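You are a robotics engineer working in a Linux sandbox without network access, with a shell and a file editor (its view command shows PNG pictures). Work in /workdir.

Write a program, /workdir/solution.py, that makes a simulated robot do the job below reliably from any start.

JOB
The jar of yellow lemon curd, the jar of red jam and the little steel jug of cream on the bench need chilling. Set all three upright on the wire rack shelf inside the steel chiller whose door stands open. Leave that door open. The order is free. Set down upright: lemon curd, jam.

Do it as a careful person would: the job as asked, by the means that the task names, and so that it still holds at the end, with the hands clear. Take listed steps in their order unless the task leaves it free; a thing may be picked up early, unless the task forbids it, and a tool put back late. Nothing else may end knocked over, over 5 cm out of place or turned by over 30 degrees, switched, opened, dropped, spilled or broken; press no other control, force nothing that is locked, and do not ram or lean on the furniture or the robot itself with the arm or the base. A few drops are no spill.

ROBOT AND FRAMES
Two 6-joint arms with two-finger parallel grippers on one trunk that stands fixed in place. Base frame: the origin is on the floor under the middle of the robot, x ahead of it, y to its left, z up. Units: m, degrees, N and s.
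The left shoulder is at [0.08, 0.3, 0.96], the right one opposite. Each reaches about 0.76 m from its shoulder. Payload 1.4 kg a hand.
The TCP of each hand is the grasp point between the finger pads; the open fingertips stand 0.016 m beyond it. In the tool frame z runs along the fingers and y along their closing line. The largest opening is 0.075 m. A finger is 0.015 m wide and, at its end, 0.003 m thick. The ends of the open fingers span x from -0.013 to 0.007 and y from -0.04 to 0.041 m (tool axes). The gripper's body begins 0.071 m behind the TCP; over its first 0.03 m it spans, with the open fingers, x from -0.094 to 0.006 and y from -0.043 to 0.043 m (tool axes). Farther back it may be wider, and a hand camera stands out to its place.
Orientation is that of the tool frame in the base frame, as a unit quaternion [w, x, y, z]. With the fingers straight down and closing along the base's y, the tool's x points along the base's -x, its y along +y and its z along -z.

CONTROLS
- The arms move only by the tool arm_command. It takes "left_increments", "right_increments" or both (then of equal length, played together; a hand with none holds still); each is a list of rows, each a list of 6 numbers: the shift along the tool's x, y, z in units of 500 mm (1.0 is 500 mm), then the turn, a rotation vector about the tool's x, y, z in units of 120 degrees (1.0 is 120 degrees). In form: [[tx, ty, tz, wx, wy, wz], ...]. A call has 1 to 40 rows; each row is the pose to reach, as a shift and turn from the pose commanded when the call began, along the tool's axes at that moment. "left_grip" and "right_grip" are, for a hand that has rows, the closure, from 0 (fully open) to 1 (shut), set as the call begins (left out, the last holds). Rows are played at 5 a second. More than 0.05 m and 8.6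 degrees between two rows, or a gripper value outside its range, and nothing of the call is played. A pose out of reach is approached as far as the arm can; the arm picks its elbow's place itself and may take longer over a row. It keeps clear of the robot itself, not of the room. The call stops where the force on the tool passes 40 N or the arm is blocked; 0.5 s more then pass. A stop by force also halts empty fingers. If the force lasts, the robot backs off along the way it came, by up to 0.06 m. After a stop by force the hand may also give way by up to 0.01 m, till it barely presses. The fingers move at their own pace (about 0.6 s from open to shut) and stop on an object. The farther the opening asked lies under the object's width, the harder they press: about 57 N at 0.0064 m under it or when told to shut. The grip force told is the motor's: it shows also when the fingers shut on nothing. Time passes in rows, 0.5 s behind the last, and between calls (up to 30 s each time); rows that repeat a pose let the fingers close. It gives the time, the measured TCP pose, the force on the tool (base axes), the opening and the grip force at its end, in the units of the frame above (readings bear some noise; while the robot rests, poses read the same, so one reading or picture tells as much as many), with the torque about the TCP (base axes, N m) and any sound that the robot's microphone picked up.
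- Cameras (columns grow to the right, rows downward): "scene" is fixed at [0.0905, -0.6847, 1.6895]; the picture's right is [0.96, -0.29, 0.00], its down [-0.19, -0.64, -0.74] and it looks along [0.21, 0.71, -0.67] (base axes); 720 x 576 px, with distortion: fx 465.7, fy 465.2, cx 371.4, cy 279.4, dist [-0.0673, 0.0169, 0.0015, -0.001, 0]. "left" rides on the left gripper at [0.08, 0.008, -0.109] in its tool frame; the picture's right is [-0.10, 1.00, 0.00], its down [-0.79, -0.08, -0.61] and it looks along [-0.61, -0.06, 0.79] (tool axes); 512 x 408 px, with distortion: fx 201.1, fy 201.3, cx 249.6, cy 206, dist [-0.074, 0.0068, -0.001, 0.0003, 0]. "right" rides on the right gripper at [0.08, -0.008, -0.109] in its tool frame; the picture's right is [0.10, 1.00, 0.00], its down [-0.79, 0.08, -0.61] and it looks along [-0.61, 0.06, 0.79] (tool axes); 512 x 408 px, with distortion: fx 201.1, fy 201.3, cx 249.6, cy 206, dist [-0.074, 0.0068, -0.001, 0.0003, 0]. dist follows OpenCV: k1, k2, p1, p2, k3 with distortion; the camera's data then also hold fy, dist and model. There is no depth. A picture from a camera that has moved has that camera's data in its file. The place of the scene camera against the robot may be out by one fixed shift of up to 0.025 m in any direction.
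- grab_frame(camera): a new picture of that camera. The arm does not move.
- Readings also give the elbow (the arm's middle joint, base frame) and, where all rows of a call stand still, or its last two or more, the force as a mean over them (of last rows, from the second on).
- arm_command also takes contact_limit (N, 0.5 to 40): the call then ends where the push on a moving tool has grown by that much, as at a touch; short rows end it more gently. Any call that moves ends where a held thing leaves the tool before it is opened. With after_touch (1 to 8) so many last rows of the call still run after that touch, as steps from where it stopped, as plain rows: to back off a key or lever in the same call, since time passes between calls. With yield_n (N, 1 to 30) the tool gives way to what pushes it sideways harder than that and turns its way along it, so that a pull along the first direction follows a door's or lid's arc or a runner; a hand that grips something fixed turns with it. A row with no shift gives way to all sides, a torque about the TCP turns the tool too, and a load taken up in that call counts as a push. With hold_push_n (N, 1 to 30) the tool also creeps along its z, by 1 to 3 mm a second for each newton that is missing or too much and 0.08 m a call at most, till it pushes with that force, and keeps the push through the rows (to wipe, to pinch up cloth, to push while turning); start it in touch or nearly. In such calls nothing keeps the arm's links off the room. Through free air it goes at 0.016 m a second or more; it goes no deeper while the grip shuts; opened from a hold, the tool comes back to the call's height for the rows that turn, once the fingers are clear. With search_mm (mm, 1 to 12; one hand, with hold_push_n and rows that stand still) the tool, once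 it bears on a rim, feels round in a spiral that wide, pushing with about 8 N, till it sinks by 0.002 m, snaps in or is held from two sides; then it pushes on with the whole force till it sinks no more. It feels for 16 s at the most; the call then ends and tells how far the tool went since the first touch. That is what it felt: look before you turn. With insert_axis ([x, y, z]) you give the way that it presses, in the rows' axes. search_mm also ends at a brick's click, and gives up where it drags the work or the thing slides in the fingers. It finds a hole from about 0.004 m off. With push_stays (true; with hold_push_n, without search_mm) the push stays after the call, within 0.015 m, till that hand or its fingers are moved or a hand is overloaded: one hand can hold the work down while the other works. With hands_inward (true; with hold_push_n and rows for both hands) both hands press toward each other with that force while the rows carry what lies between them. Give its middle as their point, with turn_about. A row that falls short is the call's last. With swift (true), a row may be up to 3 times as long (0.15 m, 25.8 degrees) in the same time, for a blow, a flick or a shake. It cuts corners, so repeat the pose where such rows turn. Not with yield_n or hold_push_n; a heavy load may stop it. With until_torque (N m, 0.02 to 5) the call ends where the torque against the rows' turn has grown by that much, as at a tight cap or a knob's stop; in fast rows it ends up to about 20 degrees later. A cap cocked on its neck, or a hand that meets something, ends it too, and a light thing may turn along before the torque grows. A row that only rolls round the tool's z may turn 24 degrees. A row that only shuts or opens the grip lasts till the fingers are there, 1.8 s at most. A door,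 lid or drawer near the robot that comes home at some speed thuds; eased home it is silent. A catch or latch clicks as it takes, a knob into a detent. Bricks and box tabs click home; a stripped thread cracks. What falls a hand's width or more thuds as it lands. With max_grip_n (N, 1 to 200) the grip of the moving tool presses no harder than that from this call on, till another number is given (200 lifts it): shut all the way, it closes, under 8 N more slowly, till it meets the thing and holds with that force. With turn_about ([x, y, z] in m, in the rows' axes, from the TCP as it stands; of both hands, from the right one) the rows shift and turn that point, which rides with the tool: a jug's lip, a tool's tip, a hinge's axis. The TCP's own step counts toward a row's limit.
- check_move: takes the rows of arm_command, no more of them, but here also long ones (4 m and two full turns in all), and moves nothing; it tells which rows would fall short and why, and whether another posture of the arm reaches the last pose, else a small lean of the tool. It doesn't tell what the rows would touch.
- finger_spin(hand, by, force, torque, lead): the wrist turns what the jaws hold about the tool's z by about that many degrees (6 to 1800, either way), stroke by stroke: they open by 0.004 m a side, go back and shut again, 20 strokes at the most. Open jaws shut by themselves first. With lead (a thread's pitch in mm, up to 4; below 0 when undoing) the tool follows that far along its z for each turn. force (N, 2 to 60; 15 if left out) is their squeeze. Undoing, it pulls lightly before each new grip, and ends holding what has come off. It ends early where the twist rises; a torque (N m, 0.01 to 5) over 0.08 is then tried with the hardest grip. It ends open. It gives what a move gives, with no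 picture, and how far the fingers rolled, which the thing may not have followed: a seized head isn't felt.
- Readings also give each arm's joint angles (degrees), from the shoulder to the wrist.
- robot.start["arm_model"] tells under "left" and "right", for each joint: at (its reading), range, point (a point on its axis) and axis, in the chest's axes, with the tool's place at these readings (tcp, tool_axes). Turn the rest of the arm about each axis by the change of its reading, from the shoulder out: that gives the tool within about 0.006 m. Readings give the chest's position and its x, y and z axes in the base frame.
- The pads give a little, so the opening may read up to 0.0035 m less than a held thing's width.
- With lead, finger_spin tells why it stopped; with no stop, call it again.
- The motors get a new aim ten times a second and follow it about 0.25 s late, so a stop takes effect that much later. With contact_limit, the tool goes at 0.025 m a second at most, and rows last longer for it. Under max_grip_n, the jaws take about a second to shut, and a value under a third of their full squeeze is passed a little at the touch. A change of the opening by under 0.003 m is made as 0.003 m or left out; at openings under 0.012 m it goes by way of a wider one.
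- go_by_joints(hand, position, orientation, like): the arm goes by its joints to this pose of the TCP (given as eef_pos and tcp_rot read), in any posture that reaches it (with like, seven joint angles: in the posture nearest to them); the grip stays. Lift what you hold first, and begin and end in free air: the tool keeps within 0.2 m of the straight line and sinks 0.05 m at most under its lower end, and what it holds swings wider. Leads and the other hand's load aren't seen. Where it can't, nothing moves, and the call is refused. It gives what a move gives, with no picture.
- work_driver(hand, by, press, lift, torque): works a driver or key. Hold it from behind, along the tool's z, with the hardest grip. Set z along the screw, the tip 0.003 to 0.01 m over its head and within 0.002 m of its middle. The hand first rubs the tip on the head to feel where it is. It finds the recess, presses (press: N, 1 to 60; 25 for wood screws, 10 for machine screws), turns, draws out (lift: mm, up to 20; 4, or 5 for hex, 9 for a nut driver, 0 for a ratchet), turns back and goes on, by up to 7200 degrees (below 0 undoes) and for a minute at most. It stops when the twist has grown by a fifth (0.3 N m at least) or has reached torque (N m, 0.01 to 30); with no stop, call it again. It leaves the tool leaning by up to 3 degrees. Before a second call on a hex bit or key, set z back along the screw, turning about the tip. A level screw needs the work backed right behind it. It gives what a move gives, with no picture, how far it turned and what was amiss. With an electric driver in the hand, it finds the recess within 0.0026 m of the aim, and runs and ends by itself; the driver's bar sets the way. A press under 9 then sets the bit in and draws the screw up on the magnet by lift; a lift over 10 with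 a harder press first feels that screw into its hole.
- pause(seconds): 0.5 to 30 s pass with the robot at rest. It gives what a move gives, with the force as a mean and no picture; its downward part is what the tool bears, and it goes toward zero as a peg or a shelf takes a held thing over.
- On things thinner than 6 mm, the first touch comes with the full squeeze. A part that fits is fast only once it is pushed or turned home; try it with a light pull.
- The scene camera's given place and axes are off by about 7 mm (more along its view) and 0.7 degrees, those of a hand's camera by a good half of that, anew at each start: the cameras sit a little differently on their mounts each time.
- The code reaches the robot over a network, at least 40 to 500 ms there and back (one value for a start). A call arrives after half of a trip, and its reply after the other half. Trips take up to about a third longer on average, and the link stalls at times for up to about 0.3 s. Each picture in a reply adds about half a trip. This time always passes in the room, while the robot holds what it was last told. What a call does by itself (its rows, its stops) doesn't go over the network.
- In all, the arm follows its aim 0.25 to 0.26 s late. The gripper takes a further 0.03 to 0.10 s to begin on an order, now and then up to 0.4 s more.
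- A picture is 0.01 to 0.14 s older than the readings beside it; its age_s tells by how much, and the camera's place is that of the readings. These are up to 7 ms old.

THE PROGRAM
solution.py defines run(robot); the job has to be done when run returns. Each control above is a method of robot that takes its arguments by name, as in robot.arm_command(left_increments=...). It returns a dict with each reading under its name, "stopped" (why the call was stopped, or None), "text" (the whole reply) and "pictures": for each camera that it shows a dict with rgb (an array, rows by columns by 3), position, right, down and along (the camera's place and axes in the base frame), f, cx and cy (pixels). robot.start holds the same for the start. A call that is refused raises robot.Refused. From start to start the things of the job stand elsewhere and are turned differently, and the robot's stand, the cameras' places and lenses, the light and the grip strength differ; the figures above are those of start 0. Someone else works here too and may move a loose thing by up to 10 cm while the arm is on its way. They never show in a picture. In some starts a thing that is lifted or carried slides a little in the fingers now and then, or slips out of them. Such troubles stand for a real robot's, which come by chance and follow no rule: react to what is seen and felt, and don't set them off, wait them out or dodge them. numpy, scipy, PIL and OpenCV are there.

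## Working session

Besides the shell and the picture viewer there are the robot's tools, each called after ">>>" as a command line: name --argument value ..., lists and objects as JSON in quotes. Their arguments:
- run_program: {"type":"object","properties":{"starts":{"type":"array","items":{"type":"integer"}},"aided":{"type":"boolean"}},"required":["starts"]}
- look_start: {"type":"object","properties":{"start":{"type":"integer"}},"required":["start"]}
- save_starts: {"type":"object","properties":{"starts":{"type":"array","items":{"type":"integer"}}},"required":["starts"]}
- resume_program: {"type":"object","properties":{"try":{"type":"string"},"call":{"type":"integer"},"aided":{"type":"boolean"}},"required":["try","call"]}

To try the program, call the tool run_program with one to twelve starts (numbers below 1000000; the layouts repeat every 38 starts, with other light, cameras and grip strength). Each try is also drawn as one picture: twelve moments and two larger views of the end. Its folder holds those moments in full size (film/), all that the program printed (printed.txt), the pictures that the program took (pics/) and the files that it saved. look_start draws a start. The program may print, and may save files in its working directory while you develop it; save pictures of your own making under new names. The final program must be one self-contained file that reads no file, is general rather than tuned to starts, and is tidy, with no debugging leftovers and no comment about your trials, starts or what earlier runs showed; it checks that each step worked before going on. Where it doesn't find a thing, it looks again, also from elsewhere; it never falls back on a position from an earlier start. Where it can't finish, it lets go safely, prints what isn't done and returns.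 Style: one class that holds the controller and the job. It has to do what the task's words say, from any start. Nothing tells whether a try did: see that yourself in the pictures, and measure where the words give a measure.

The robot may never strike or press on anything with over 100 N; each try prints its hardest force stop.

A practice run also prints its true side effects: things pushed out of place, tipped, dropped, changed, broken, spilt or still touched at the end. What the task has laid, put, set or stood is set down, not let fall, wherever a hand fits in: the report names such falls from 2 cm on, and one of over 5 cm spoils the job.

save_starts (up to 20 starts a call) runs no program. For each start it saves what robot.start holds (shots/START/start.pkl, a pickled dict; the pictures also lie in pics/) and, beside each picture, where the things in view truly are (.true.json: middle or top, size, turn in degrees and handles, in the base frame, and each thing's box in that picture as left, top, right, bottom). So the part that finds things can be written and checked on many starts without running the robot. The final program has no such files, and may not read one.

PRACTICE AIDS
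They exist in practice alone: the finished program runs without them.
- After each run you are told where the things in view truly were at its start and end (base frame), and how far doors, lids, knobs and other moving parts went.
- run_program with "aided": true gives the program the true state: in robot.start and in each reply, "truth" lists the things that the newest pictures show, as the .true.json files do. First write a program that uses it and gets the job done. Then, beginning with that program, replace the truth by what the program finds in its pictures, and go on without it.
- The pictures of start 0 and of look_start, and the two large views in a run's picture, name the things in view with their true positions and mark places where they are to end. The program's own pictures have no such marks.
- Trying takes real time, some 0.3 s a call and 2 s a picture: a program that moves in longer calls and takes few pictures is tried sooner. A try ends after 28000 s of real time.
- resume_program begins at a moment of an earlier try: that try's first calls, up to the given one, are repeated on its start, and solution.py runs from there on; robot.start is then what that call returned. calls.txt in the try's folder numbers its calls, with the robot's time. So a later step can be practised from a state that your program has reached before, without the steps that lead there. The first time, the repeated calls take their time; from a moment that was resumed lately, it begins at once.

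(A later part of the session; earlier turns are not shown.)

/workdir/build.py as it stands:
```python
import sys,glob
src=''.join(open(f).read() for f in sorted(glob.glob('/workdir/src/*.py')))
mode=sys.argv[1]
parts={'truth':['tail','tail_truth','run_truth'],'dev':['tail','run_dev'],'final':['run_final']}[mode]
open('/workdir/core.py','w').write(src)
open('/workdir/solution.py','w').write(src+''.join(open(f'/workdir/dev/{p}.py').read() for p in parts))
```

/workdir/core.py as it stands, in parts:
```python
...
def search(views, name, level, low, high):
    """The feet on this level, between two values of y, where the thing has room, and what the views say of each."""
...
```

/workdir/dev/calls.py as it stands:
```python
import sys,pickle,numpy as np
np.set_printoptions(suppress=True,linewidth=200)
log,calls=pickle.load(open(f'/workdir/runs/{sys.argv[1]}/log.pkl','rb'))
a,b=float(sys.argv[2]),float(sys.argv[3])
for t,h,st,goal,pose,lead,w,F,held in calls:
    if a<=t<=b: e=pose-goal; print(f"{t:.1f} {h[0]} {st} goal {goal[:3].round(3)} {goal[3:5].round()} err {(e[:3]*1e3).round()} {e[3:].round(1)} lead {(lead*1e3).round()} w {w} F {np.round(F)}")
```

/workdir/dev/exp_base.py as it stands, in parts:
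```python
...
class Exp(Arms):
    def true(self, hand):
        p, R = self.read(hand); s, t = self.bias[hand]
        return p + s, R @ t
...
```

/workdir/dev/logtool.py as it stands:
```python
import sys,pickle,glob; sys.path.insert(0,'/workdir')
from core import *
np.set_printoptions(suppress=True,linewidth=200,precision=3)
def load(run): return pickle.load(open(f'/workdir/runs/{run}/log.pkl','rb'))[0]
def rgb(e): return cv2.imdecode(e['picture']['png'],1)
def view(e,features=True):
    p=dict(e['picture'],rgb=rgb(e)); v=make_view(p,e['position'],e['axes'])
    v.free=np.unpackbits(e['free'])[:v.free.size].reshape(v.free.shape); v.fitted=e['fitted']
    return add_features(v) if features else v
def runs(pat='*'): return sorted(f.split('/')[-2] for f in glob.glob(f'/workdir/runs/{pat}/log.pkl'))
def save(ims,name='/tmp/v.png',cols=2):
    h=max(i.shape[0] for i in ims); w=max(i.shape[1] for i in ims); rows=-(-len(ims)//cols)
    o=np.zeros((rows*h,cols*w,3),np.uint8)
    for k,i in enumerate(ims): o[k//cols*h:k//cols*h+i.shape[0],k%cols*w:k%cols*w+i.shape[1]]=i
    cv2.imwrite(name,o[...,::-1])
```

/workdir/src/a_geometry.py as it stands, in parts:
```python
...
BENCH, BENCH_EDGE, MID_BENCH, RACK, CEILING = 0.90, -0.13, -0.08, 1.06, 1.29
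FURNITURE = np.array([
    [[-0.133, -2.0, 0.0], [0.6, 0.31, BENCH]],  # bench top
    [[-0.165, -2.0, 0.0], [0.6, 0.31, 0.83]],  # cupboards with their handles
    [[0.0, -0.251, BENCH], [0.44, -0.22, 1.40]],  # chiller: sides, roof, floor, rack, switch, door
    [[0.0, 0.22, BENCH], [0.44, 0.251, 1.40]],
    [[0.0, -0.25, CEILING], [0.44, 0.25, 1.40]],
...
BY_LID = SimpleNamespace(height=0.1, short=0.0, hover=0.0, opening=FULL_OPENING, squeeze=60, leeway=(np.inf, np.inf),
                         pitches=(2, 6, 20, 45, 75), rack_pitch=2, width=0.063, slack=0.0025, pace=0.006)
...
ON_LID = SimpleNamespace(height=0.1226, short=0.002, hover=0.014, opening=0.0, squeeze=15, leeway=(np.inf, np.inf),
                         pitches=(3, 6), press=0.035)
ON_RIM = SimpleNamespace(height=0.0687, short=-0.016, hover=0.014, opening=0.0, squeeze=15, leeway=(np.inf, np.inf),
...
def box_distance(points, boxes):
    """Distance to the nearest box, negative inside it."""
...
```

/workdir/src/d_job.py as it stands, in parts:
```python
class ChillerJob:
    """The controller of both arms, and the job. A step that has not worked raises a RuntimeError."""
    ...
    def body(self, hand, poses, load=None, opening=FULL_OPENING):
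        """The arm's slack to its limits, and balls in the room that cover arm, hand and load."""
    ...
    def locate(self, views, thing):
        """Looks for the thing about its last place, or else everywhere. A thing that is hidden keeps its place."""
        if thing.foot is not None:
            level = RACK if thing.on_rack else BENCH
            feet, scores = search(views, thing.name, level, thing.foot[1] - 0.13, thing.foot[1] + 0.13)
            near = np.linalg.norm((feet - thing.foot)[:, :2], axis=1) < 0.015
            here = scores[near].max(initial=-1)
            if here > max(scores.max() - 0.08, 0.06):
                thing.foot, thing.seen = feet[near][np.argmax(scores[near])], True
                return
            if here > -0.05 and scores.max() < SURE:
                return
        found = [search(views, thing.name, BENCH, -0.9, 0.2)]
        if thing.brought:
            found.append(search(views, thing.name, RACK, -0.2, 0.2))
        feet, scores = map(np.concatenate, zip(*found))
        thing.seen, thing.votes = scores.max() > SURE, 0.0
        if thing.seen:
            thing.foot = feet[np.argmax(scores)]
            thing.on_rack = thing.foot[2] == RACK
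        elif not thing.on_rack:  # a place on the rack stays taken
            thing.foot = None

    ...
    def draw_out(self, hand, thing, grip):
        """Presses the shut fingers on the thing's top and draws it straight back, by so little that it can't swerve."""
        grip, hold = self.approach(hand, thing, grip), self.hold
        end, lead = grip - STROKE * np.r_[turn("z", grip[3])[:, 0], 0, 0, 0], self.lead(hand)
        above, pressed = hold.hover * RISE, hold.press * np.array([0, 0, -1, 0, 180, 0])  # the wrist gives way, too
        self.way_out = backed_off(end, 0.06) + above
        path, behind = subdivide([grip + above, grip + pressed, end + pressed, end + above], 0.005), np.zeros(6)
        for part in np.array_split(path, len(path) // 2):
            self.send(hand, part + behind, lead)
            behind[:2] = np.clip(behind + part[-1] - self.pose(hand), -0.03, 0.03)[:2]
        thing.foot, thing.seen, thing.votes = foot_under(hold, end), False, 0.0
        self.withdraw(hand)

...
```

```bash
cd /workdir && python dev/calls.py 053_start165 310 345 | cut -c1-150 | grep -v withdraw | tail -20; grep -n "^3[0-4][0-9] " runs/053_start165/log.txt | grep -v route | cut -c1-150 | head -12; grep -v "route\|look" runs/053_start127/log.txt | cut -c1-150 | grep -n "TEXT\|MOVED\|PLAN\|sag" | head -20
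```

```text
314.3 r approach goal [-0.032 -0.286  1.036] [0. 6.] err [ 0.  0. -2.] [ 0.2 -0.1 -0.3] lead [-3.  2.  3.] w 0.0 F [-3. -3. -2.]
316.1 r approach goal [-0.02  -0.286  1.036] [0. 6.] err [-0.  0.  2.] [-0.   0.   0.4] lead [-5.  2.  3.] w 0.0 F [-4. -2. -2.]
317.2 r approach goal [-0.009 -0.286  1.038] [0. 6.] err [-1.  1. -0.] [-0.1  0.2  0.3] lead [-3.  2.  4.] w 0.0 F [-5. -4. -2.]
319.5 r approach goal [ 0.007 -0.287  1.039] [-0.  6.] err [ 1. -1. -1.] [-0.1  0.1 -0.3] lead [-3.  1.  4.] w 0.0 F [-3. -2. -2.]
320.7 r approach goal [ 0.017 -0.287  1.039] [-0.  6.] err [1. 1. 2.] [ 0.1 -0.1  0.2] lead [-4.  2.  3.] w 0.0 F [0. 2. 2.]
321.7 r approach goal [ 0.028 -0.288  1.04 ] [0. 6.] err [-1.  0. -1.] [ 0.2 -0.  -0.1] lead [-2.  1.  3.] w 0.0 F [-4. -1.  1.]
323.0 r draw_out goal [ 0.028 -0.288  1.025] [0. 8.] err [2. 0. 5.] [-0.1 -0.7 -0. ] lead [-3.  1.  4.] w 0.0 F [-4. -2. -1.]
324.1 r draw_out goal [ 0.026 -0.288  1.015] [0. 9.] err [ 4.  1. 10.] [ 0.1 -1.3  0.7] lead [-3.  1.  4.] w 0.0 F [-0.  0.  2.]
325.1 r draw_out goal [ 0.024 -0.289  1.005] [ 0. 10.] err [ 5.  2. 18.] [-0.1 -2.7  1.5] lead [-3.  1.  4.] w 0.0 F [-1. -0.  2.]
326.2 r draw_out goal [ 0.022 -0.29   0.995] [ 0. 12.] err [ 8.  5. 27.] [-0.3 -4.5  2.9] lead [-3.  1.  4.] w 0.0 F [-0. -1.  5.]
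327.3 r draw_out goal [ 0.015 -0.293  0.991] [ 0. 12.] err [12.  7. 32.] [-0.2 -5.3  3.9] lead [-3.  1.  4.] w 0.0 F [2. 2. 5.]
328.4 r draw_out goal [ 0.003 -0.295  0.991] [ 0. 12.] err [13.  8. 32.] [ 0.1 -5.4  4.2] lead [-3.  1.  4.] w 0.0 F [2. 2. 3.]
329.4 r draw_out goal [-0.007 -0.296  0.991] [ 0. 12.] err [13.  7. 32.] [ 0.1 -5.4  4.3] lead [-3.  1.  4.] w 0.0 F [3. 2. 3.]
330.6 r draw_out goal [-0.016 -0.295  0.991] [ 0. 12.] err [13.  7. 32.] [-0.  -5.2  4.5] lead [-3.  1.  4.] w 0.0 F [3. 1. 4.]
331.6 r draw_out goal [-0.025 -0.295  0.991] [ 0. 12.] err [13.  7. 32.] [ 0.  -5.2  4.6] lead [-3.  1.  4.] w 0.0 F [3. 2. 4.]
332.7 r draw_out goal [-0.025 -0.295  1.   ] [ 0. 11.] err [10.  5. 23.] [-0.5 -3.6  3.7] lead [-3.  1.  4.] w 0.0 F [4. 3. 3.]
333.8 r draw_out goal [-0.022 -0.293  1.01 ] [ 0. 10.] err [ 7.  2. 13.] [-0.2 -2.2  2.3] lead [-3.  1.  4.] w 0.0 F [-0.  1.  2.]
334.9 r draw_out goal [-0.019 -0.29   1.02 ] [0. 9.] err [3. 1. 3.] [-0.3 -0.7  0.9] lead [-3.  1.  4.] w 0.0 F [-0. -1. -1.]
336.0 r draw_out goal [-0.015 -0.289  1.03 ] [0. 7.] err [ 3. -0. -1.] [-0.3 -0.1  0.1] lead [-3.  1.  4.] w 0.0 F [ 1. -1.  1.]
337.1 r draw_out goal [-0.015 -0.288  1.04 ] [0. 6.] err [ 3.  0. -6.] [-0.1  0.8 -0.3] lead [-3.  1.  4.] w 0.0 F [ 1. -0. -3.]
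107:311 grip 0.0 0.0 [-0.061 -0.292  1.039  0.271  5.538  0.118]
108:311 #41 look approach right True (1 3 -1) [-0.9 -0.2 -0.4]
109:311 close jam (2 2 0)  
110:314 #42 look approach right True (0 0 0) [0.1 0.2 0. ]
111:314 close jam (3 2 2)  
112:317 #43 look approach right True (1 -0 1) [-0. -0. -0.]
113:317 close jam (6 0 3)  
114:346 grip 0.075 0.0748 [-0.074 -0.288  1.038  0.081  6.149 -0.173]
115:346 #44 look survey left True (0 -1 3) [ 0.2  0.5 -0.6]
116:346 #45 look survey right True (0 -1 -1) [ 0.2 -0.2 -0.2]
117:346 survey lemon curd (-1 -1 1)  
118:346 survey jam (0 0 1)  
4:22 PLAN lemon curd l 0.13 (-69 21) h-30 p6 -> rack (125) h0
5:40 MOVED lemon curd jar (21 49 0) tilt 0 survey
9:40 PLAN jug r 0.07 (-77 -150) h36 p11 -> rack (-125) h0
13:57 PLAN jug r 0.02 (-77 -151) h36 p11 -> rack (-125) h0
19:95 TEXT put 4 (right hand): the held thing left the tool; (-79 -126 1039) ['heard: thudd']
21:100 MOVED little milk jug (-19 -161 -10) tilt 95 survey
28:123 PLAN lemon curd l 0.13 (-48 69) h-18 p6 -> rack (125) h0
32:144 PLAN lemon curd l 0.12 (-48 71) h-18 p6 -> rack (125) h0
38:182 TEXT pick and): the held thing left the tool; the comma (-50 67 1031) []
40:190 MOVED lemon curd jar (-6 0 0) tilt 0 survey
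44:190 PLAN lemon curd l 0.07 (-54 69) h-18 p6 -> rack (125) h0
48:201 PLAN lemon curd l 0.13 (-57 71) h-18 p6 -> rack (125) h0
54:249 sag lemon curd (-1) ('(1 -0 2)', 5)
59:283 PLAN jam r 1.04 DRAW(58 -289) h6 p3 
63:304 PLAN jam l 1.09 DRAW(58 -293) h0 p3 
64:304 PLAN jam l 1.09 DRAW(58 -293) h0 p3 
68:332 PLAN jam l 1.22 DRAW(61 -294) h0 p3 
72:363 MOVED little milk jug (5 0 0) tilt 95 approach
75:397 MOVED little milk jug (48 -10 0) tilt 95 survey
76:397 MOVED strawberry jam jar (-7 1 0) tilt 0 survey
```

```bash
cd /workdir && python dev/calls.py 053_start89 520 548 | cut -c1-150 | grep -v withdraw | tail -17;  python dev/calls.py 053_start89 300 326 | cut -c1-150 | grep -v withdraw | tail -17
```

```text
525.4 l approach goal [-0.008 -0.288  1.04 ] [0. 3.] err [0. 0. 1.] [ 0.1 -0.1 -0.5] lead [ 7. -3. -2.] w 0.0 F [-4.  7. -2.]
526.6 l approach goal [ 0.003 -0.289  1.038] [0. 3.] err [-1. -1.  0.] [ 0.3  0.1 -0.2] lead [ 8. -3. -2.] w 0.0 F [-3.  6. -1.]
529.3 l approach goal [ 0.02  -0.289  1.035] [0. 3.] err [ 0.  2. -0.] [0.2 0.1 0.9] lead [ 8. -2. -2.] w 0.0 F [-1.  1.  1.]
530.5 l approach goal [ 0.032 -0.289  1.034] [0. 3.] err [-0.  1. -1.] [-0.1  0.1  0.2] lead [ 8. -3. -2.] w 0.0 F [-3.  5.  0.]
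532.0 l draw_out goal [ 0.032 -0.289  1.02 ] [0. 5.] err [ 1. -1.  3.] [-0.1 -0.2 -0.2] lead [ 7. -4. -2.] w 0.0 F [-2.  3.  1.]
533.3 l draw_out goal [ 0.031 -0.288  1.01 ] [0. 6.] err [ 3. -3. 12.] [-0.2 -1.3 -1.7] lead [ 7. -4. -2.] w 0.0 F [-2.  1.  1.]
534.5 l draw_out goal [ 0.029 -0.285  1.   ] [0. 7.] err [ 5. -7. 21.] [-0.1 -2.5 -3.8] lead [ 7. -4. -2.] w 0.0 F [ 2. -3.  3.]
535.8 l draw_out goal [ 0.027 -0.282  0.99 ] [0. 9.] err [ 6. -9. 31.] [-0.  -3.7 -5.2] lead [ 7. -4. -2.] w 0.0 F [ 4. -6.  4.]
537.1 l draw_out goal [ 0.021 -0.279  0.985] [0. 9.] err [  9. -11.  35.] [ 0.1 -4.3 -6.9] lead [ 7. -4. -2.] w 0.0 F [ 3. -5.  5.]
538.3 l draw_out goal [ 0.009 -0.278  0.985] [0. 9.] err [12. -9. 35.] [ 0.1 -4.1 -7.2] lead [ 7. -4. -2.] w 0.0 F [ 4. -4.  4.]
539.6 l draw_out goal [-0.002 -0.279  0.985] [0. 9.] err [13. -8. 35.] [ 0.7 -4.1 -7.2] lead [ 7. -4. -2.] w 0.0 F [ 4. -3.  4.]
540.9 l draw_out goal [-0.012 -0.28   0.985] [0. 9.] err [14. -8. 35.] [ 0.9 -4.1 -7.3] lead [ 7. -4. -2.] w 0.0 F [ 5. -4.  5.]
542.1 l draw_out goal [-0.022 -0.281  0.985] [0. 9.] err [13. -7. 35.] [ 1.2 -3.9 -7.2] lead [ 7. -4. -2.] w 0.0 F [ 4. -2.  4.]
543.4 l draw_out goal [-0.021 -0.281  0.995] [0. 8.] err [11. -6. 25.] [ 0.8 -2.7 -5.8] lead [ 7. -4. -2.] w 0.0 F [ 2. -2.  3.]
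544.6 l draw_out goal [-0.019 -0.283  1.005] [0. 7.] err [ 7. -4. 16.] [ 0.6 -1.6 -3.9] lead [ 7. -4. -2.] w 0.0 F [ 1. -1.  3.]
545.9 l draw_out goal [-0.015 -0.284  1.015] [0. 6.] err [ 4. -1.  6.] [ 0.4 -0.5 -1.6] lead [ 7. -4. -2.] w 0.0 F [0. 1. 1.]
547.2 l draw_out goal [-0.012 -0.287  1.025] [0. 4.] err [ 2.  1. -2.] [-0.1  0.2  0.3] lead [ 7. -4. -2.] w 0.0 F [-1.  3. -1.]
302.6 l approach goal [ 0.009 -0.297  1.04 ] [6. 3.] err [ 1. -0.  0.] [0.2 0.1 0.1] lead [ 8. -2. -1.] w 0.0 F [-3.  5. -1.]
305.1 l approach goal [ 0.022 -0.295  1.04 ] [6. 3.] err [ 0. -0.  1.] [ 0.1 -0.1 -0.5] lead [ 9. -2. -2.] w 0.0 F [-2.  4.  0.]
306.4 l approach goal [ 0.034 -0.293  1.04 ] [6. 3.] err [-0.  1.  0.] [0.  0.1 0.1] lead [ 9. -2. -2.] w 0.0 F [-3.  5. -1.]
309.0 l approach goal [ 0.049 -0.291  1.039] [6. 3.] err [ 0. -1. -0.] [ 0.1 -0.   0. ] lead [ 9. -2. -2.] w 0.0 F [-5.  9. -1.]
310.5 l approach goal [ 0.065 -0.29   1.039] [6. 3.] err [0. 1. 0.] [-0.4  0.   0.4] lead [ 9. -2. -2.] w 0.0 F [-4.  6. -1.]
311.7 l draw_out goal [ 0.065 -0.29   1.029] [6. 4.] err [ 0. -2.  1.] [-0.1 -0.3  0.1] lead [10. -2. -2.] w 0.0 F [-1.  1.  2.]
313.0 l draw_out goal [ 0.064 -0.288  1.019] [6. 6.] err [ 0. -3.  5.] [-0.2 -0.7 -0.5] lead [10. -2. -2.] w 0.0 F [ 0. -1.  1.]
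314.3 l draw_out goal [ 0.065 -0.286  1.01 ] [6. 7.] err [ 2. -4. 12.] [ 0.  -1.4 -2.1] lead [10. -2. -2.] w 0.0 F [ 2. -1.  2.]
315.5 l draw_out goal [ 0.063 -0.285  1.   ] [6. 8.] err [ 3. -7. 22.] [ 0.3 -2.5 -3.8] lead [10. -2. -2.] w 0.0 F [-2.  0.  1.]
316.8 l draw_out goal [ 0.062 -0.283  0.99 ] [6. 9.] err [ 4. -9. 31.] [ 0.2 -3.6 -4.8] lead [10. -2. -2.] w 0.0 F [ 1. -3.  4.]
318.1 l draw_out goal [ 0.051 -0.282  0.99 ] [6. 9.] err [ 9. -9. 31.] [-0.  -3.4 -5.7] lead [10. -2. -2.] w 0.0003 F [ 6. -8.  4.]
319.3 l draw_out goal [ 0.036 -0.283  0.99 ] [6. 9.] err [11. -6. 31.] [ 0.7 -3.3 -6.1] lead [10. -2. -2.] w 0.0 F [ 4. -4.  4.]
320.6 l draw_out goal [ 0.024 -0.287  0.99 ] [6. 9.] err [11. -4. 31.] [ 1.4 -3.4 -6.4] lead [10. -2. -2.] w 0.0 F [ 4. -5.  5.]
321.9 l draw_out goal [ 0.014 -0.29   0.99 ] [6. 9.] err [12. -3. 30.] [ 1.7 -3.2 -6.2] lead [10. -2. -2.] w 0.0 F [ 4. -3.  4.]
323.1 l draw_out goal [ 0.013 -0.291  1.   ] [6. 8.] err [ 7. -4. 21.] [ 1.3 -2.2 -5.3] lead [10. -2. -2.] w 0.0 F [ 0. -0.  2.]
324.4 l draw_out goal [ 0.018 -0.29   1.01 ] [6. 7.] err [ 4. -3. 11.] [ 0.8 -1.2 -3.1] lead [10. -2. -2.] w 0.0 F [ 2. -4.  2.]
325.7 l draw_out goal [ 0.021 -0.291  1.019] [6. 6.] err [ 2. -1.  2.] [ 0.3 -0.1 -0.8] lead [10. -2. -2.] w 0.0 F [-2.  5.  1.]
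```

```bash
cd /workdir && cat runs/051_start94/printed.txt | cut -c1-170; cat runs/050_start79/printed.txt | cut -c1-170 | head -30; python - <<'E'
import json,glob
t=json.load(open(glob.glob('/workdir/shots/13/pics/*scene*.true.json')[0]))
print([x for x in (t if isinstance(t,list) else t['things']) if 'jar' in x['name'] or 'jug' in x['name']])
E
```

```text
[ 0.014 -0.     0.036] [ 1.     0.013 -0.   ] 8.421324340539003
push 0.108 [11.  0.  1.] (0, -30.0)
   back [11.  0.  0.]
push 0.085 [ 9. -1.  5.] (10, -27.0)
   back [7. 1. 0.]
push 0.07 [1. 0. 1.] (2, -26.0)
   back [1. 0. 1.]
ahead 0.028 lag [10, 8, 9, 16, 23, 31, 39] z -0.0168 [-1.3, -1.7, 5.2] [0. 0. 0.]
  hand [-4.  0.  0.] jar [-2.  0.  1.] (1, -27.0) [5.2, -0.8, 4.1]
  hand [-12.  -0.   0.] jar [-9.  1.  1.] (2, -27.0) [4.6, -0.4, 2.7]
  hand [-20.   0.   1.] jar [-17.   1.   1.] (1, -27.0) [4.2, -0.3, 3.6]
  after [-25.   1.   0.] (0, -27.0)
ahead 0.018 lag [2, 2, 9, 16, 23, 31, 39] z -0.0172 [-2.2, -1.6, 6.6] [0.004 0.    0.   ]
  hand [-5. -0.  0.] jar [0. 0. 1.] (2, -27.0) [4.5, -0.6, 4.5]
  hand [-13.  -0.   0.] jar [-7.  0.  1.] (2, -27.0) [3.4, 0.5, 4.1]
  hand [-21.  -1.   0.] jar [-15.   1.   1.] (2, -27.0) [6.8, 0.2, 2.0]
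  after [-22.   1.   0.] (0, -27.0)
[-0.007 -0.002  0.013] [ 1.     0.006 -0.   ] 10.262070182742168
lag [2, 6, 5, 6, 9, 15, 19, 24] z -0.016 [-0.7, 0.6, 3.8] [ 0.002 -0.001  0.001]
  hand [-3. -1.  0.] jug [2. 0. 0.] (2, -17.0) [2.5, 0.0, 3.1]
  hand [-6. -1.  0.] jug [0. 0. 0.] (0, -17.0) [5.8, -4.0, 1.7]
  hand [-12.  -1.   0.] jug [-6.  0.  0.] (0, -17.0) [5.2, -3.6, 2.8]
  after [-13.   4.   0.] (0, -16.0)
[{'name': 'little milk jug', 'centre': [0.363, 0.048, 0.93], 'size': [0.073, 0.054, 0.06], 'yaw': 37.0, 'tilt': 0, 'foot_top_z': [0.9, 0.96], 'box': [338, 318, 384, 361]}, {'name': 'lemon curd jar', 'centre': [0.36, 0.211, 0.957], 'size': [0.076, 0.076, 0.115], 'yaw': -30.0, 'tilt': 0, 'foot_top_z': [0.9, 1.015], 'box': [252, 371, 309, 438]}, {'name': 'strawberry jam jar', 'centre': [0.489, -0.101, 0.957], 'size': [0.076, 0.076, 0.115], 'yaw': 54.0, 'tilt': 0, 'foot_top_z': [0.9, 1.015], 'box': [380, 188, 398, 257]}, {'name': 'water jug', 'centre': [0.386, -0.747, 0.965], 'size': [0.152, 0.103, 0.13], 'yaw': -130.0, 'tilt': 0, 'foot_top_z': [0.9, 1.03], 'box': [607, 16, 641, 89]}]
```

```bash
cd /workdir && grep -n " 32[0-3]\.\| 31[89]\." runs/053_start165/calls.txt | cut -c1-140; head -3 runs/053_start165/calls.txt | cut -c1-200
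cat > /tmp/exp_n.py <<'E'
import numpy as np
from scipy.spatial.transform import Rotation
CASES = PARAMS
H='right'
class X:
    def __init__(s,robot):
        s.robot=robot; s.r=robot.start; s.aim=s.read(); s.R=s.aim[1]
    def read(s): return np.array(s.r[H+'_eef_pos']),Rotation.from_quat(np.roll(s.r[H+'_tcp_rot'],-1)).as_matrix()
    def go(s,p,R,step=.01):
        (q,Q),(a,A)=s.read(),s.aim; d=p-q; rv=Rotation.from_matrix(Q.T@R).as_rotvec(degrees=True)
        n=int(max(np.linalg.norm(d)/step,np.linalg.norm(rv)/3))+1
        s.r=s.robot.arm_command(**{H+'_increments':[list(np.r_[d@A/.5,rv/120]*(i+1)/n) for i in range(n)]})
        s.aim=s.read() if s.r['stopped'] else (a+d,A@Rotation.from_rotvec(rv,degrees=True).as_matrix())
    def rel(s,d,pitch=0,step=.004,**k):
        n=int(np.linalg.norm(d)/step)+1; a,A=s.aim; d=np.array(d,float)
        rv=np.array([0,pitch,0.])@A
        s.r=s.robot.arm_command(**{H+'_increments':[list(np.r_[d@A/.5,rv/120]*(i+1)/n) for i in range(n)]},**k); s.aim=(a+d,A@Rotation.from_rotvec(rv,degrees=True).as_matrix())
        if s.r['stopped']: print(s.r['stopped'][:90]); s.aim=s.read()
    def jar(s):
        t=[x for x in s.robot.grab_frame(camera=H)['truth'] if 'jam' in x['name']] or [x for x in s.robot.grab_frame(camera='scene')['truth'] if 'jam' in x['name']]
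        return np.array(t[0]['centre']),t[0]['tilt']
    def pitch(s): return round(float(np.degrees(np.arcsin(-s.read()[1][2,2]))),1)
def run(robot):
    np.set_printoptions(precision=3,suppress=True)
    x=X(robot); c,_=x.jar(); p0=x.read()[0]; off=p0-c; print(off,x.pitch())
    for ahead,dp,press,comp in CASES:
        c,_=x.jar(); p=c+off+[ahead,0,0]; R=Rotation.from_euler('y',dp,degrees=True).as_matrix()@x.R
        for _ in range(3): x.go(p,R)
        a0=x.aim[0].copy(); x.rel([0,0,-.014-press],comp*press)
        print('case',ahead,dp,press,comp,'dz',((x.read()[0]-p)*1e3).round(),'pitch',x.pitch(),x.r[H+'_contact_force'])
        q=x.read()[0]; x.rel([-.028,0,0]); j=x.jar()
        print('    hand',((x.read()[0]-q)*1e3).round(),'jar',((j[0]-c)*1e3).round(),j[1],x.r[H+'_contact_force'])
        x.rel([0,0,a0[2]-x.aim[0][2]],-comp*press)
        if x.jar()[1]>10: return
E
sed 's/PARAMS/[(0,0,.035,180),(0,-4,.035,180),(0,-4,.035,0),(0,0,.048,180),(0,0,.048,0),(0,-4,.048,100),(0,-8,.04,0),(0,4,.048,100)]/' /tmp/exp_n.py > solution.py
```

```text
224:224 319.5 s arm_command
225:225 320.7 s arm_command
226:226 321.7 s arm_command
227:227 323.0 s arm_command
1 3.0 s arm_command
2 4.3 s arm_command
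3 5.7 s arm_command
```

>>> resume_program --try "053_start165" --call 226 --aided true

```text
start 165: the program ran to its end; ended at 428 s after 73 calls; force stops 0; side effects: none; picture: runs/054_start165/film.png
truly, at the start (base frame, m): little milk jug middle [0.363, 0.048, 0.93], turned 37.0 degrees; lemon curd jar middle [0.36, 0.211, 0.957], turned -30.0 degrees; strawberry jam jar middle [0.489, -0.101, 0.957], turned 54.0 degrees; blast chiller door middle [0.146, 0.419, 1.105], turned to 90.0 degrees (shut 0.0, open 100.0); right dough roll middle [0.35, -0.302, 0.92], turned 90.0 degrees; dough prover door middle [0.448, -0.401, 1.106], turned to 0.0 degrees (shut 0.0, open 100.0); small dough roll tray middle [0.35, -0.252, 0.906], turned -90.0 degrees; left dough roll middle [0.35, -0.202, 0.92], turned 90.0 degrees; prover water dish middle [0.54, -0.49, 0.968], turned 90.0 degrees; water jug middle [0.386, -0.747, 0.965], turned -130.0 degrees; spare lids drawer middle [0.474, 0.18, 0.711], slid to 0.0 (shut 0.0, open 0.42); blast chiller switch middle [0.425, 0.02, 1.346], turned to 0.0 degrees (shut 0.0, open 24.0)
truly, at the end (base frame, m): little milk jug middle [0.507, 0.064, 1.09], turned -5.0 degrees; blast chiller shelf top [0.6, 0.19, 1.06], turned 90.0 degrees; lemon curd jar middle [0.507, 0.315, 1.117], turned -3.0 degrees; strawberry jam jar middle [0.342, -0.095, 0.957], turned 39.0 degrees; left dough roll middle [0.35, -0.202, 0.92], turned 90.0 degrees; blast chiller door middle [0.146, 0.419, 1.105], turned to 90.0 degrees (shut 0.0, open 100.0); small dough roll tray middle [0.35, -0.252, 0.906], turned -90.0 degrees; right dough roll middle [0.35, -0.302, 0.92], turned 90.0 degrees; dough prover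 door middle [0.448, -0.401, 1.106], turned to 0.0 degrees (shut 0.0, open 100.0); blast chiller switch middle [0.425, 0.02, 1.346], turned to 0.0 degrees (shut 0.0, open 24.0); spare lids drawer middle [0.474, 0.18, 0.711], slid to 0.0 (shut 0.0, open 0.42)
truly, parts that move: blast chiller door turns from 0 (shut) to 100 (open) degrees: 90 at the start, 90 to 90 on the way, 90 at the end; dough prover door turns from 0 (shut) to 100 (open) degrees: 0 at the start, 0 to 0 on the way, 0 at the end; spare lids drawer slides from 0 (shut) to 420 (open) mm: 0 at the start, 0 to 0 on the way, 0 at the end; blast chiller switch turns from 0 (shut) to 24 (open) degrees: 0 at the start, 0 to 0 on the way, 0 at the end
[ 0.006 -0.001  0.086] 6.0
case 0 0 0.035 180 dz [  9.   6. -16.] pitch 7.0 [-2.7, -1.0, 3.9]
    hand [-24.   2.   0.] jar [0. 0. 0.] 0 [2.3, 1.6, 3.6]
case 0 -4 0.035 180 dz [  7.   6. -18.] pitch 3.0 [-1.9, 1.2, 5.9]
    hand [-24.   1.   1.] jar [-10.   0.   0.] 0 [4.0, 2.1, 2.1]
case 0 -4 0.035 0 dz [  6.   4. -16.] pitch -2.9 [-3.2, -1.3, 6.5]
    hand [-23.   1.   0.] jar [-12.   0.   3.] 5 [4.4, 1.1, 5.8]
case 0 0 0.048 180 dz [ 11.   6. -17.] pitch 7.6 [-2.9, -1.5, 4.0]
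    hand [-24.   4.   0.] jar [-4.  0.  0.] 0 [4.3, 2.0, 4.9]
case 0 0 0.048 0 dz [  9.   7. -17.] pitch -0.7 [-1.0, 0.6, 8.4]
    hand [-23.   2.   0.] jar [-14.   4.   2.] 3 [3.7, 1.8, 6.3]
case 0 -4 0.048 100 dz [  9.   6. -17.] pitch -0.3 [-3.7, -0.7, 8.5]
    hand [-24.   4.   0.] jar [-14.   6.   2.] 3 [3.3, 1.0, 6.6]
case 0 -8 0.04 0 dz [  4.   5. -13.] pitch -7.9 [-2.0, -1.1, 10.5]
    hand [-24.   4.  -1.] jar [-8.  5.  5.] 11 [3.6, 1.8, 6.6]
case 0 4 0.048 100 dz [ 10.  11. -17.] pitch 9.0 [-1.0, -1.6, 7.8]
    hand [-24.   2.  -0.] jar [-3.  0.  0.] 0 [3.8, 0.4, 6.9]
```

```bash
cd /workdir && python - <<'E'
from dev.sub import *
sub(A,"pitches=(3, 6), press=0.035)","pitches=(2,), press=0.04)")
sub(D,"np.array([0, 0, -1, 0, 180, 0])","np.array([0, 0, -1, 0, 150, 0])")
sub(D,"search(views, thing.name, BENCH, -0.9, 0.2)","search(views, thing.name, BENCH, -0.8, 0.2)")
E
python build.py dev; grep -n "^1[0-7][0-9] " runs/053_start119/log.txt | cut -c1-260 | grep -v "survey \(jam\|jug\|lem\)"; python dev/calls.py 053_start119 135 175 | cut -c1-150
```

```text
29:103 #10 look survey left True (-1 -2 2) [ 0.2 -0.3 -0.1]
30:103 #11 look survey right True (1 -1 -2) [-0.  -0.3 -0.2]
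34:103 PLAN jam l 0.10 (-66 -254) h-24 p6 -> rack (0) h-18
35:103 route shift left (45 34 49 28) [[-0.04, 0.07, 1.15, -27.56, 28.85, -0.12], [-0.1, -0.07, 1.09, -35.44, 62.26, -0.08], [-0.13, -0.16, 1.15, -11.55, 37.67, -0.04], [-0.18, -0.24, 1.02, -9.0, 25.0, 0.0]]
36:119 #13 look survey left True (1 -2 -7) [ 0.2  0.6 -0.1]
37:119 #14 look survey right True (-0 0 1) [-0.2  0.1  0. ]
41:119 PLAN jam l 0.13 (-69 -252) h-24 p6 -> rack (0) h-15
42:119 route approach left (66 34 22 33) [[-0.16, -0.23, 1.03, -8.8, 21.88, 0.03], [-0.19, -0.25, 1.04, -11.76, 14.54, 0.02], [-0.14, -0.22, 1.03, -19.37, 6.2, 0.01], [-0.15, -0.22, 1.01, -24.0, 6.0, 0.0]]
43:128 grip 0.075 0.0748 [ -0.147  -0.217   1.01  -24.141   6.178   0.126]
44:128 #16 look approach left True (-2 3 4) [-0.1 -0.2  0.4]
45:128 close jam (2 -1 1)  
46:132 #17 look approach left True (0 1 1) [-0.1  0.1  0.1]
47:132 close jam (2 -0 2)  
48:136 #18 look approach left True (-1 0 0) [0.2 0.  0.1]
49:136 close jam (1 -1 2)  
50:142 grip 0.0 0.0631 [ -0.064  -0.252   1.002 -23.7     5.656  -0.113]
51:148 route put left (97 14 31 39 17) [[-0.08, -0.24, 1.05, -31.39, 4.93, -0.09], [-0.04, -0.16, 1.11, -52.47, 3.95, -0.06], [-0.06, -0.01, 1.09, -54.27, 2.98, -0.03], [-0.06, 0.04, 1.18, -15.0, 2.0, 0.0]]
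52:160 MOVED blast chiller door (0 5 0) tilt None put
53:160 #19 look put left True (2 -1 1) [-0.2 -0.2  0.2]
54:160 sag jam (1) ('(-1 -2 2)', 4)
55:177 grip 0.075 0.075 [  0.073  -0.001   1.161 -15.105   1.734   0.148]
135.5 l approach goal [-0.097 -0.238  1.001] [-24.   6.] err [-0.  1. -1.] [-0.2  0.2 -0. ] lead [-2. -1.  2.] w 0.0748 F [-3.  3. -1.]
137.6 l approach goal [-0.084 -0.243  1.001] [-24.   6.] err [-0. -1.  2.] [-0.1 -0.3 -0.1] lead [-3. -2.  3.] w 0.0748 F [-2.  4.  0.]
138.7 l approach goal [-0.075 -0.248  1.001] [-24.   6.] err [-0. -0.  0.] [-0.2 -0.2 -0.1] lead [-1. -1.  3.] w 0.0748 F [-3.  4.  1.]
139.8 l approach goal [-0.065 -0.253  1.001] [-24.   6.] err [ 1. -0.  1.] [ 0.2 -0.4 -0.3] lead [-1. -0.  3.] w 0.0748 F [-3.  2.  0.]
142.6 l pick goal [-0.065 -0.253  1.016] [-24.   6.] err [  1.  -1. -12.] [-0.   1.2  0.9] lead [-0. -1.  2.] w 0.0631 F [-0. -2. -5.]
143.5 l pick goal [-0.065 -0.253  1.016] [-24.   6.] err [ -2.   2. -11.] [-0.3  2.3  1.5] lead [-12.  -0.  -1.] w 0.0631 F [ 1. -3. -4.]
144.4 l pick goal [-0.065 -0.253  1.016] [-24.   6.] err [ -1.   3. -11.] [-0.1  2.1  1.4] lead [-24.  -1.  -1.] w 0.0631 F [ 3. -4. -5.]
145.3 l pick goal [-0.065 -0.253  1.016] [-24.   6.] err [ -3.   3. -11.] [-0.1  2.   1.3] lead [-35.  -2.  -2.] w 0.0631 F [ 3. -5. -7.]
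146.2 l pick goal [-0.065 -0.253  1.016] [-24.   6.] err [-1.  1. -6.] [-0.1  0.9  0.9] lead [-47.  -2.  -1.] w 0.0631 F [ 3. -2. -8.]
147.1 l pick goal [-0.065 -0.253  1.016] [-24.   6.] err [-0.  2. -3.] [0.2 0.4 0.5] lead [-53.  -2.  -1.] w 0.0631 F [ 2. -2. -4.]
148.0 l pick goal [-0.065 -0.253  1.026] [-24.   6.] err [-0.  1. -2.] [-0.3 -0.1 -0.1] lead [-56.  -4.  -1.] w 0.0631 F [-2.  3. -8.]
150.0 l put goal [-0.072 -0.232  1.058] [-34.   5.] err [-1. -5. 12.] [ 0.1 -0.9 -3. ] lead [-58.  -5.  -1.] w 0.0631 F [ 2. -4. -3.]
151.0 l put goal [-0.057 -0.195  1.084] [-43.   4.] err [-1. -1. -8.] [ 0.8  1.8 -3.3] lead [-45.  -2.  -1.] w 0.0631 F [ 3. -5. -5.]
152.1 l put goal [-0.042 -0.158  1.11 ] [-52.   4.] err [-4. -1. -7.] [ 0.1  0.6 -4.2] lead [-53.  -3.  -4.] w 0.0631 F [  0.  -1. -10.]
153.1 l put goal [-0.048 -0.114  1.104] [-53.   4.] err [-2. -4. 15.] [-0.8 -1.9 -0.7] lead [-60.  -4.  -4.] w 0.0631 F [ 3. -3. -3.]
154.1 l put goal [-0.054 -0.07   1.099] [-54.   3.] err [-1. -1.  3.] [-0.2 -1.1 -1.3] lead [-45.  -1.  -3.] w 0.0631 F [ 3. -1. -3.]
155.1 l put goal [-0.061 -0.026  1.094] [-54.   3.] err [-1. -1.  6.] [-0.  -1.8 -1. ] lead [-42.  -1.  -2.] w 0.0631 F [ 5. -1. -2.]
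156.0 l put goal [-0.062 -0.006  1.108] [-47.   3.] err [-3. -3. -8.] [-1.   0.9  0.2] lead [-36.  -1.  -1.] w 0.0631 F [ 2. -0. -8.]
157.0 l put goal [-0.063  0.006  1.127] [-38.   3.] err [ 2.  5. -3.] [0.5 1.3 1.9] lead [-43.   4.  -3.] w 0.0631 F [ 0.  3. -8.]
158.0 l put goal [-0.063  0.018  1.147] [-29.   2.] err [ 2.  1. -5.] [-0.1  1.9  1.3] lead [-46.   1.  -2.] w 0.0631 F [  1.   1. -10.]
158.9 l put goal [-0.063  0.027  1.161] [-22.   2.] err [ 0.  2. -3.] [0.3 0.7 1.5] lead [-51.   0.  -5.] w 0.0631 F [ -1.   3. -10.]
159.9 l put goal [-0.063  0.036  1.176] [-15.   2.] err [ 0. -0. -1.] [-0.4  0.5  1.8] lead [-54.  -0.  -6.] w 0.0631 F [ 1.  1. -7.]
161.5 l put goal [-0.063  0.036  1.175] [-15.   2.] err [ 0.  0. -1.] [0.4 0.6 0.5] lead [-56.   2.  -7.] w 0.0631 F [ 0. -1. -8.]
162.4 l put goal [-0.046  0.032  1.175] [-15.   3.] err [-3.  3. -4.] [ 0.1  0.5 -0.2] lead [-56.   2.  -8.] w 0.0631 F [-3. -1. -9.]
163.4 l put goal [-0.029  0.027  1.175] [-15.   2.] err [-1.  1. -1.] [ 0.   0.1 -0.3] lead [-60.  -0.  -5.] w 0.0631 F [-2.  3. -8.]
164.3 l put goal [-0.012  0.023  1.175] [-15.   2.] err [-0. -1. -1.] [ 0.2  0.3 -0.2] lead [-62.  -1.  -4.] w 0.0631 F [-2.  1. -7.]
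165.2 l put goal [0.005 0.018 1.175] [-15.   2.] err [-1. -0. -1.] [-0.1 -0.1 -0.1] lead [-63.  -1.  -4.] w 0.0631 F [ -5.   1. -10.]
166.2 l put goal [0.022 0.014 1.175] [-15.   2.] err [-0. -1. -1.] [-0.   0.2 -0. ] lead [-63.  -0.  -3.] w 0.0631 F [ -5.   2. -10.]
167.2 l put goal [0.038 0.009 1.175] [-15.   2.] err [-0.  1. -1.] [0.2 0.1 0.1] lead [-64.   1.  -4.] w 0.0631 F [-5.  1. -8.]
168.1 l put goal [0.055 0.005 1.175] [-15.   2.] err [ 0. -1.  0.] [-0.3 -0.2  0.2] lead [-66.   0.  -3.] w 0.0631 F [-3.  1. -6.]
169.0 l put goal [0.072 0.    1.175] [-15.   2.] err [ 0.  1. -2.] [-0.2  0.1  0.2] lead [-65.   1.  -3.] w 0.0631 F [-5.  0. -8.]
169.9 l set_down goal [0.072 0.    1.167] [-15.   2.] err [ 2. -0. 12.] [ 0.3 -1.6  0.1] lead [-67.   1.  -4.] w 0.0631 F [ 1. -0. -2.]
170.9 l set_down goal [0.072 0.    1.161] [-15.   2.] err [1. 1. 3.] [ 0.  -0.5  0.1] lead [-55.   0.  -3.] w 0.0631 F [ 3. -0. -0.]
171.8 l set_down goal [0.072 0.    1.157] [-15.   2.] err [ 1. -1.  6.] [-0.  -1.3  0. ] lead [-52.  -1.  -3.] w 0.0631 F [ 2.  0. -4.]
172.7 l set_down goal [0.072 0.    1.157] [-15.   2.] err [ 2. -0.  5.] [-0.1 -1.1  0.1] lead [-31.  -0.  -1.] w 0.0631 F [ 2. -1. -1.]
173.6 l set_down goal [0.072 0.    1.157] [-15.   2.] err [ 2. -1.  5.] [-0.  -1.1  0.2] lead [-15.  -0.   1.] w 0.0631 F [-1.  0. -3.]
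174.5 l set_down goal [0.072 0.    1.157] [-15.   2.] err [ 2. -1.  4.] [-0.1 -0.6  0.2] lead [ 0. -0.  2.] w 0.0631 F [-1.  0.  0.]
```

```bash
cd /workdir && cat > /tmp/door.py <<'E'
import sys; sys.path.insert(0,'/workdir'); sys.path.insert(0,'/workdir/dev')
from logtool import *
L,calls=pickle.load(open('/workdir/runs/053_start119/log.pkl','rb'))
e=L[18]; j=ChillerJob.__new__(ChillerJob); j.axes,j.origin=e['room']; j.bias=e['bias']; j.hold=BY_LID
print(j.origin,j.axes[0],e['bias']['left'][0],Rotation.from_matrix(e['bias']['left'][1]).as_rotvec(degrees=True))
for t,h,st,goal,pose,lead,w,F,held in calls:
    if 148<t<166:
        s,c,r=j.body(h,pose[None]); d=box_distance(c[0],FURNITURE[8:9])-r; k=d.argmin(); print(round(t),pose.round(3),k,round(d[k]*1e3),c[0,k].round(3))
E
python /tmp/door.py; grep -n "^19[0-9] \|^31[0-9] \|^32[0-3] \|^30[0-9] " runs/053_start119/log.txt | cut -c1-200 | grep -v "survey \(jam\|lem\)"; python dev/calls.py 053_start119 305 316 | cut -c1-150
```

```text
[0.427 0.191 0.   ] [1.    0.003 0.   ] [-0.013  0.001  0.002] [ 0.407 -1.201 -0.386]
150 [ -0.073  -0.237   1.071 -33.62    3.915  -3.059] 3 44 [-0.38   0.11   1.225]
151 [ -0.058  -0.197   1.076 -42.316   6.167  -3.365] 3 23 [-0.402  0.131  1.221]
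152 [ -0.046  -0.159   1.102 -52.4     4.571  -4.255] 3 22 [-0.419  0.132  1.218]
153 [ -0.05   -0.118   1.119 -53.804   1.73   -0.703] 3 17 [-0.447  0.137  1.209]
154 [ -0.055  -0.071   1.102 -53.778   2.303  -1.361] 3 26 [-0.467  0.128  1.202]
155 [ -0.061  -0.027   1.101 -54.165   1.218  -0.995] 3 43 [-0.481  0.111  1.197]
156 [ -0.065  -0.009   1.1   -48.305   3.676   0.164] 4 46 [-0.48   0.108  1.244]
157 [ -0.061   0.011   1.125 -37.588   3.875   1.897] 3 43 [-0.517  0.111  1.175]
158 [ -0.061   0.019   1.141 -28.933   4.267   1.283] 3 33 [-0.525  0.121  1.168]
159 [ -0.062   0.029   1.159 -21.668   2.875   1.461] 3 24 [-0.531  0.13   1.162]
160 [ -0.063   0.036   1.175 -15.356   2.459   1.808] 4 13 [-0.533  0.141  1.221]
162 [ -0.063   0.036   1.175 -14.553   2.59    0.46 ] 4 12 [-0.533  0.142  1.221]
162 [ -0.049   0.034   1.171 -14.545   3.051   0.237] 4 16 [-0.519  0.138  1.231]
163 [ -0.03    0.028   1.173 -14.619   2.537   0.056] 3 19 [-0.502  0.135  1.183]
164 [ -0.012   0.022   1.174 -14.541   2.708   0.118] 3 21 [-0.485  0.133  1.193]
165 [  0.004   0.018   1.174 -14.864   2.226   0.171] 3 24 [-0.471  0.13   1.201]
103:300 #38 look approach right True (1 -1 -1) [-0.2  0.1  0. ]
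104:300 close jug (4 5 6) handle 4 
105:306 grip 0.0 0.0471 [-0.075 -0.117  0.942 41.929 11.122 -0.417]
106:311 route put right (64 44 23 55 29) [[-0.08, -0.13, 0.99, 38.01, 11.34, 0.15], [-0.08, -0.09, 0.98, 21.67, 12.23, 0.1], [-0.08, -0.11, 1.05, 8.61, 13.11, 0.05], [-0.07, -0.12, 1.11, 0.0, 14.0, 0.
107:314 TEXT put 4 (right hand): the held thing left the tool; (-80 -90 981) []
108:316 grip 0.075 0.075 [-0.075 -0.091  1.    21.59   9.138  1.15 ]
109:321 MOVED little milk jug (-3 -49 0) tilt 0 survey
110:321 #39 look survey left True (1 -3 -1) [-0.5 -0.3 -0.1]
111:321 #40 look survey right True (2 6 -3) [-0.2 -0.9 -1. ]
114:321 survey jug (-1 -1 0) handle 170 
115:321 PLAN jug r 0.30 (-84 -168) h-6 p35 -> RELAY (-122) h36
116:321 route shift right (34 54 41 54) [[-0.15, -0.12, 1.1, 26.25, -1.91, 0.22], [-0.2, -0.2, 1.04, 13.22, 14.88, 0.14], [-0.19, -0.17, 1.06, 7.91, 20.49, 0.07], [-0.2, -0.16, 0.99, -6.0, 25.0, 0.0]]
307.5 r pick goal [-0.075 -0.118  0.959] [42. 11.] err [ -1.  -2. -15.] [ 0.   2.1 -1. ] lead [-0. -1.  2.] w 0.0471 F [-0. -0. -6.]
308.6 r pick goal [-0.075 -0.118  0.959] [42. 11.] err [-1. -1. -5.] [ 0.1  1.3 -0.4] lead [-15.   1.   1.] w 0.0471 F [-1.  1. -3.]
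309.5 r pick goal [-0.075 -0.118  0.959] [42. 11.] err [ 0. -0. -0.] [ 0.1  0.2 -0. ] lead [-21.   1.   1.] w 0.0471 F [ 0.  2. -5.]
310.6 r pick goal [-0.075 -0.118  0.969] [42. 11.] err [-0.  0.  2.] [ 0.1 -0.5  0.2] lead [-21.   2.   2.] w 0.0471 F [-1.  0. -3.]
313.8 r put goal [-0.08  -0.09   0.981] [22. 12.] err [ 4. -0. 19.] [-0.1 -3.2  1. ] lead [-19.   2.   2.] w 0.025 F [-1. -2.  2.]
```

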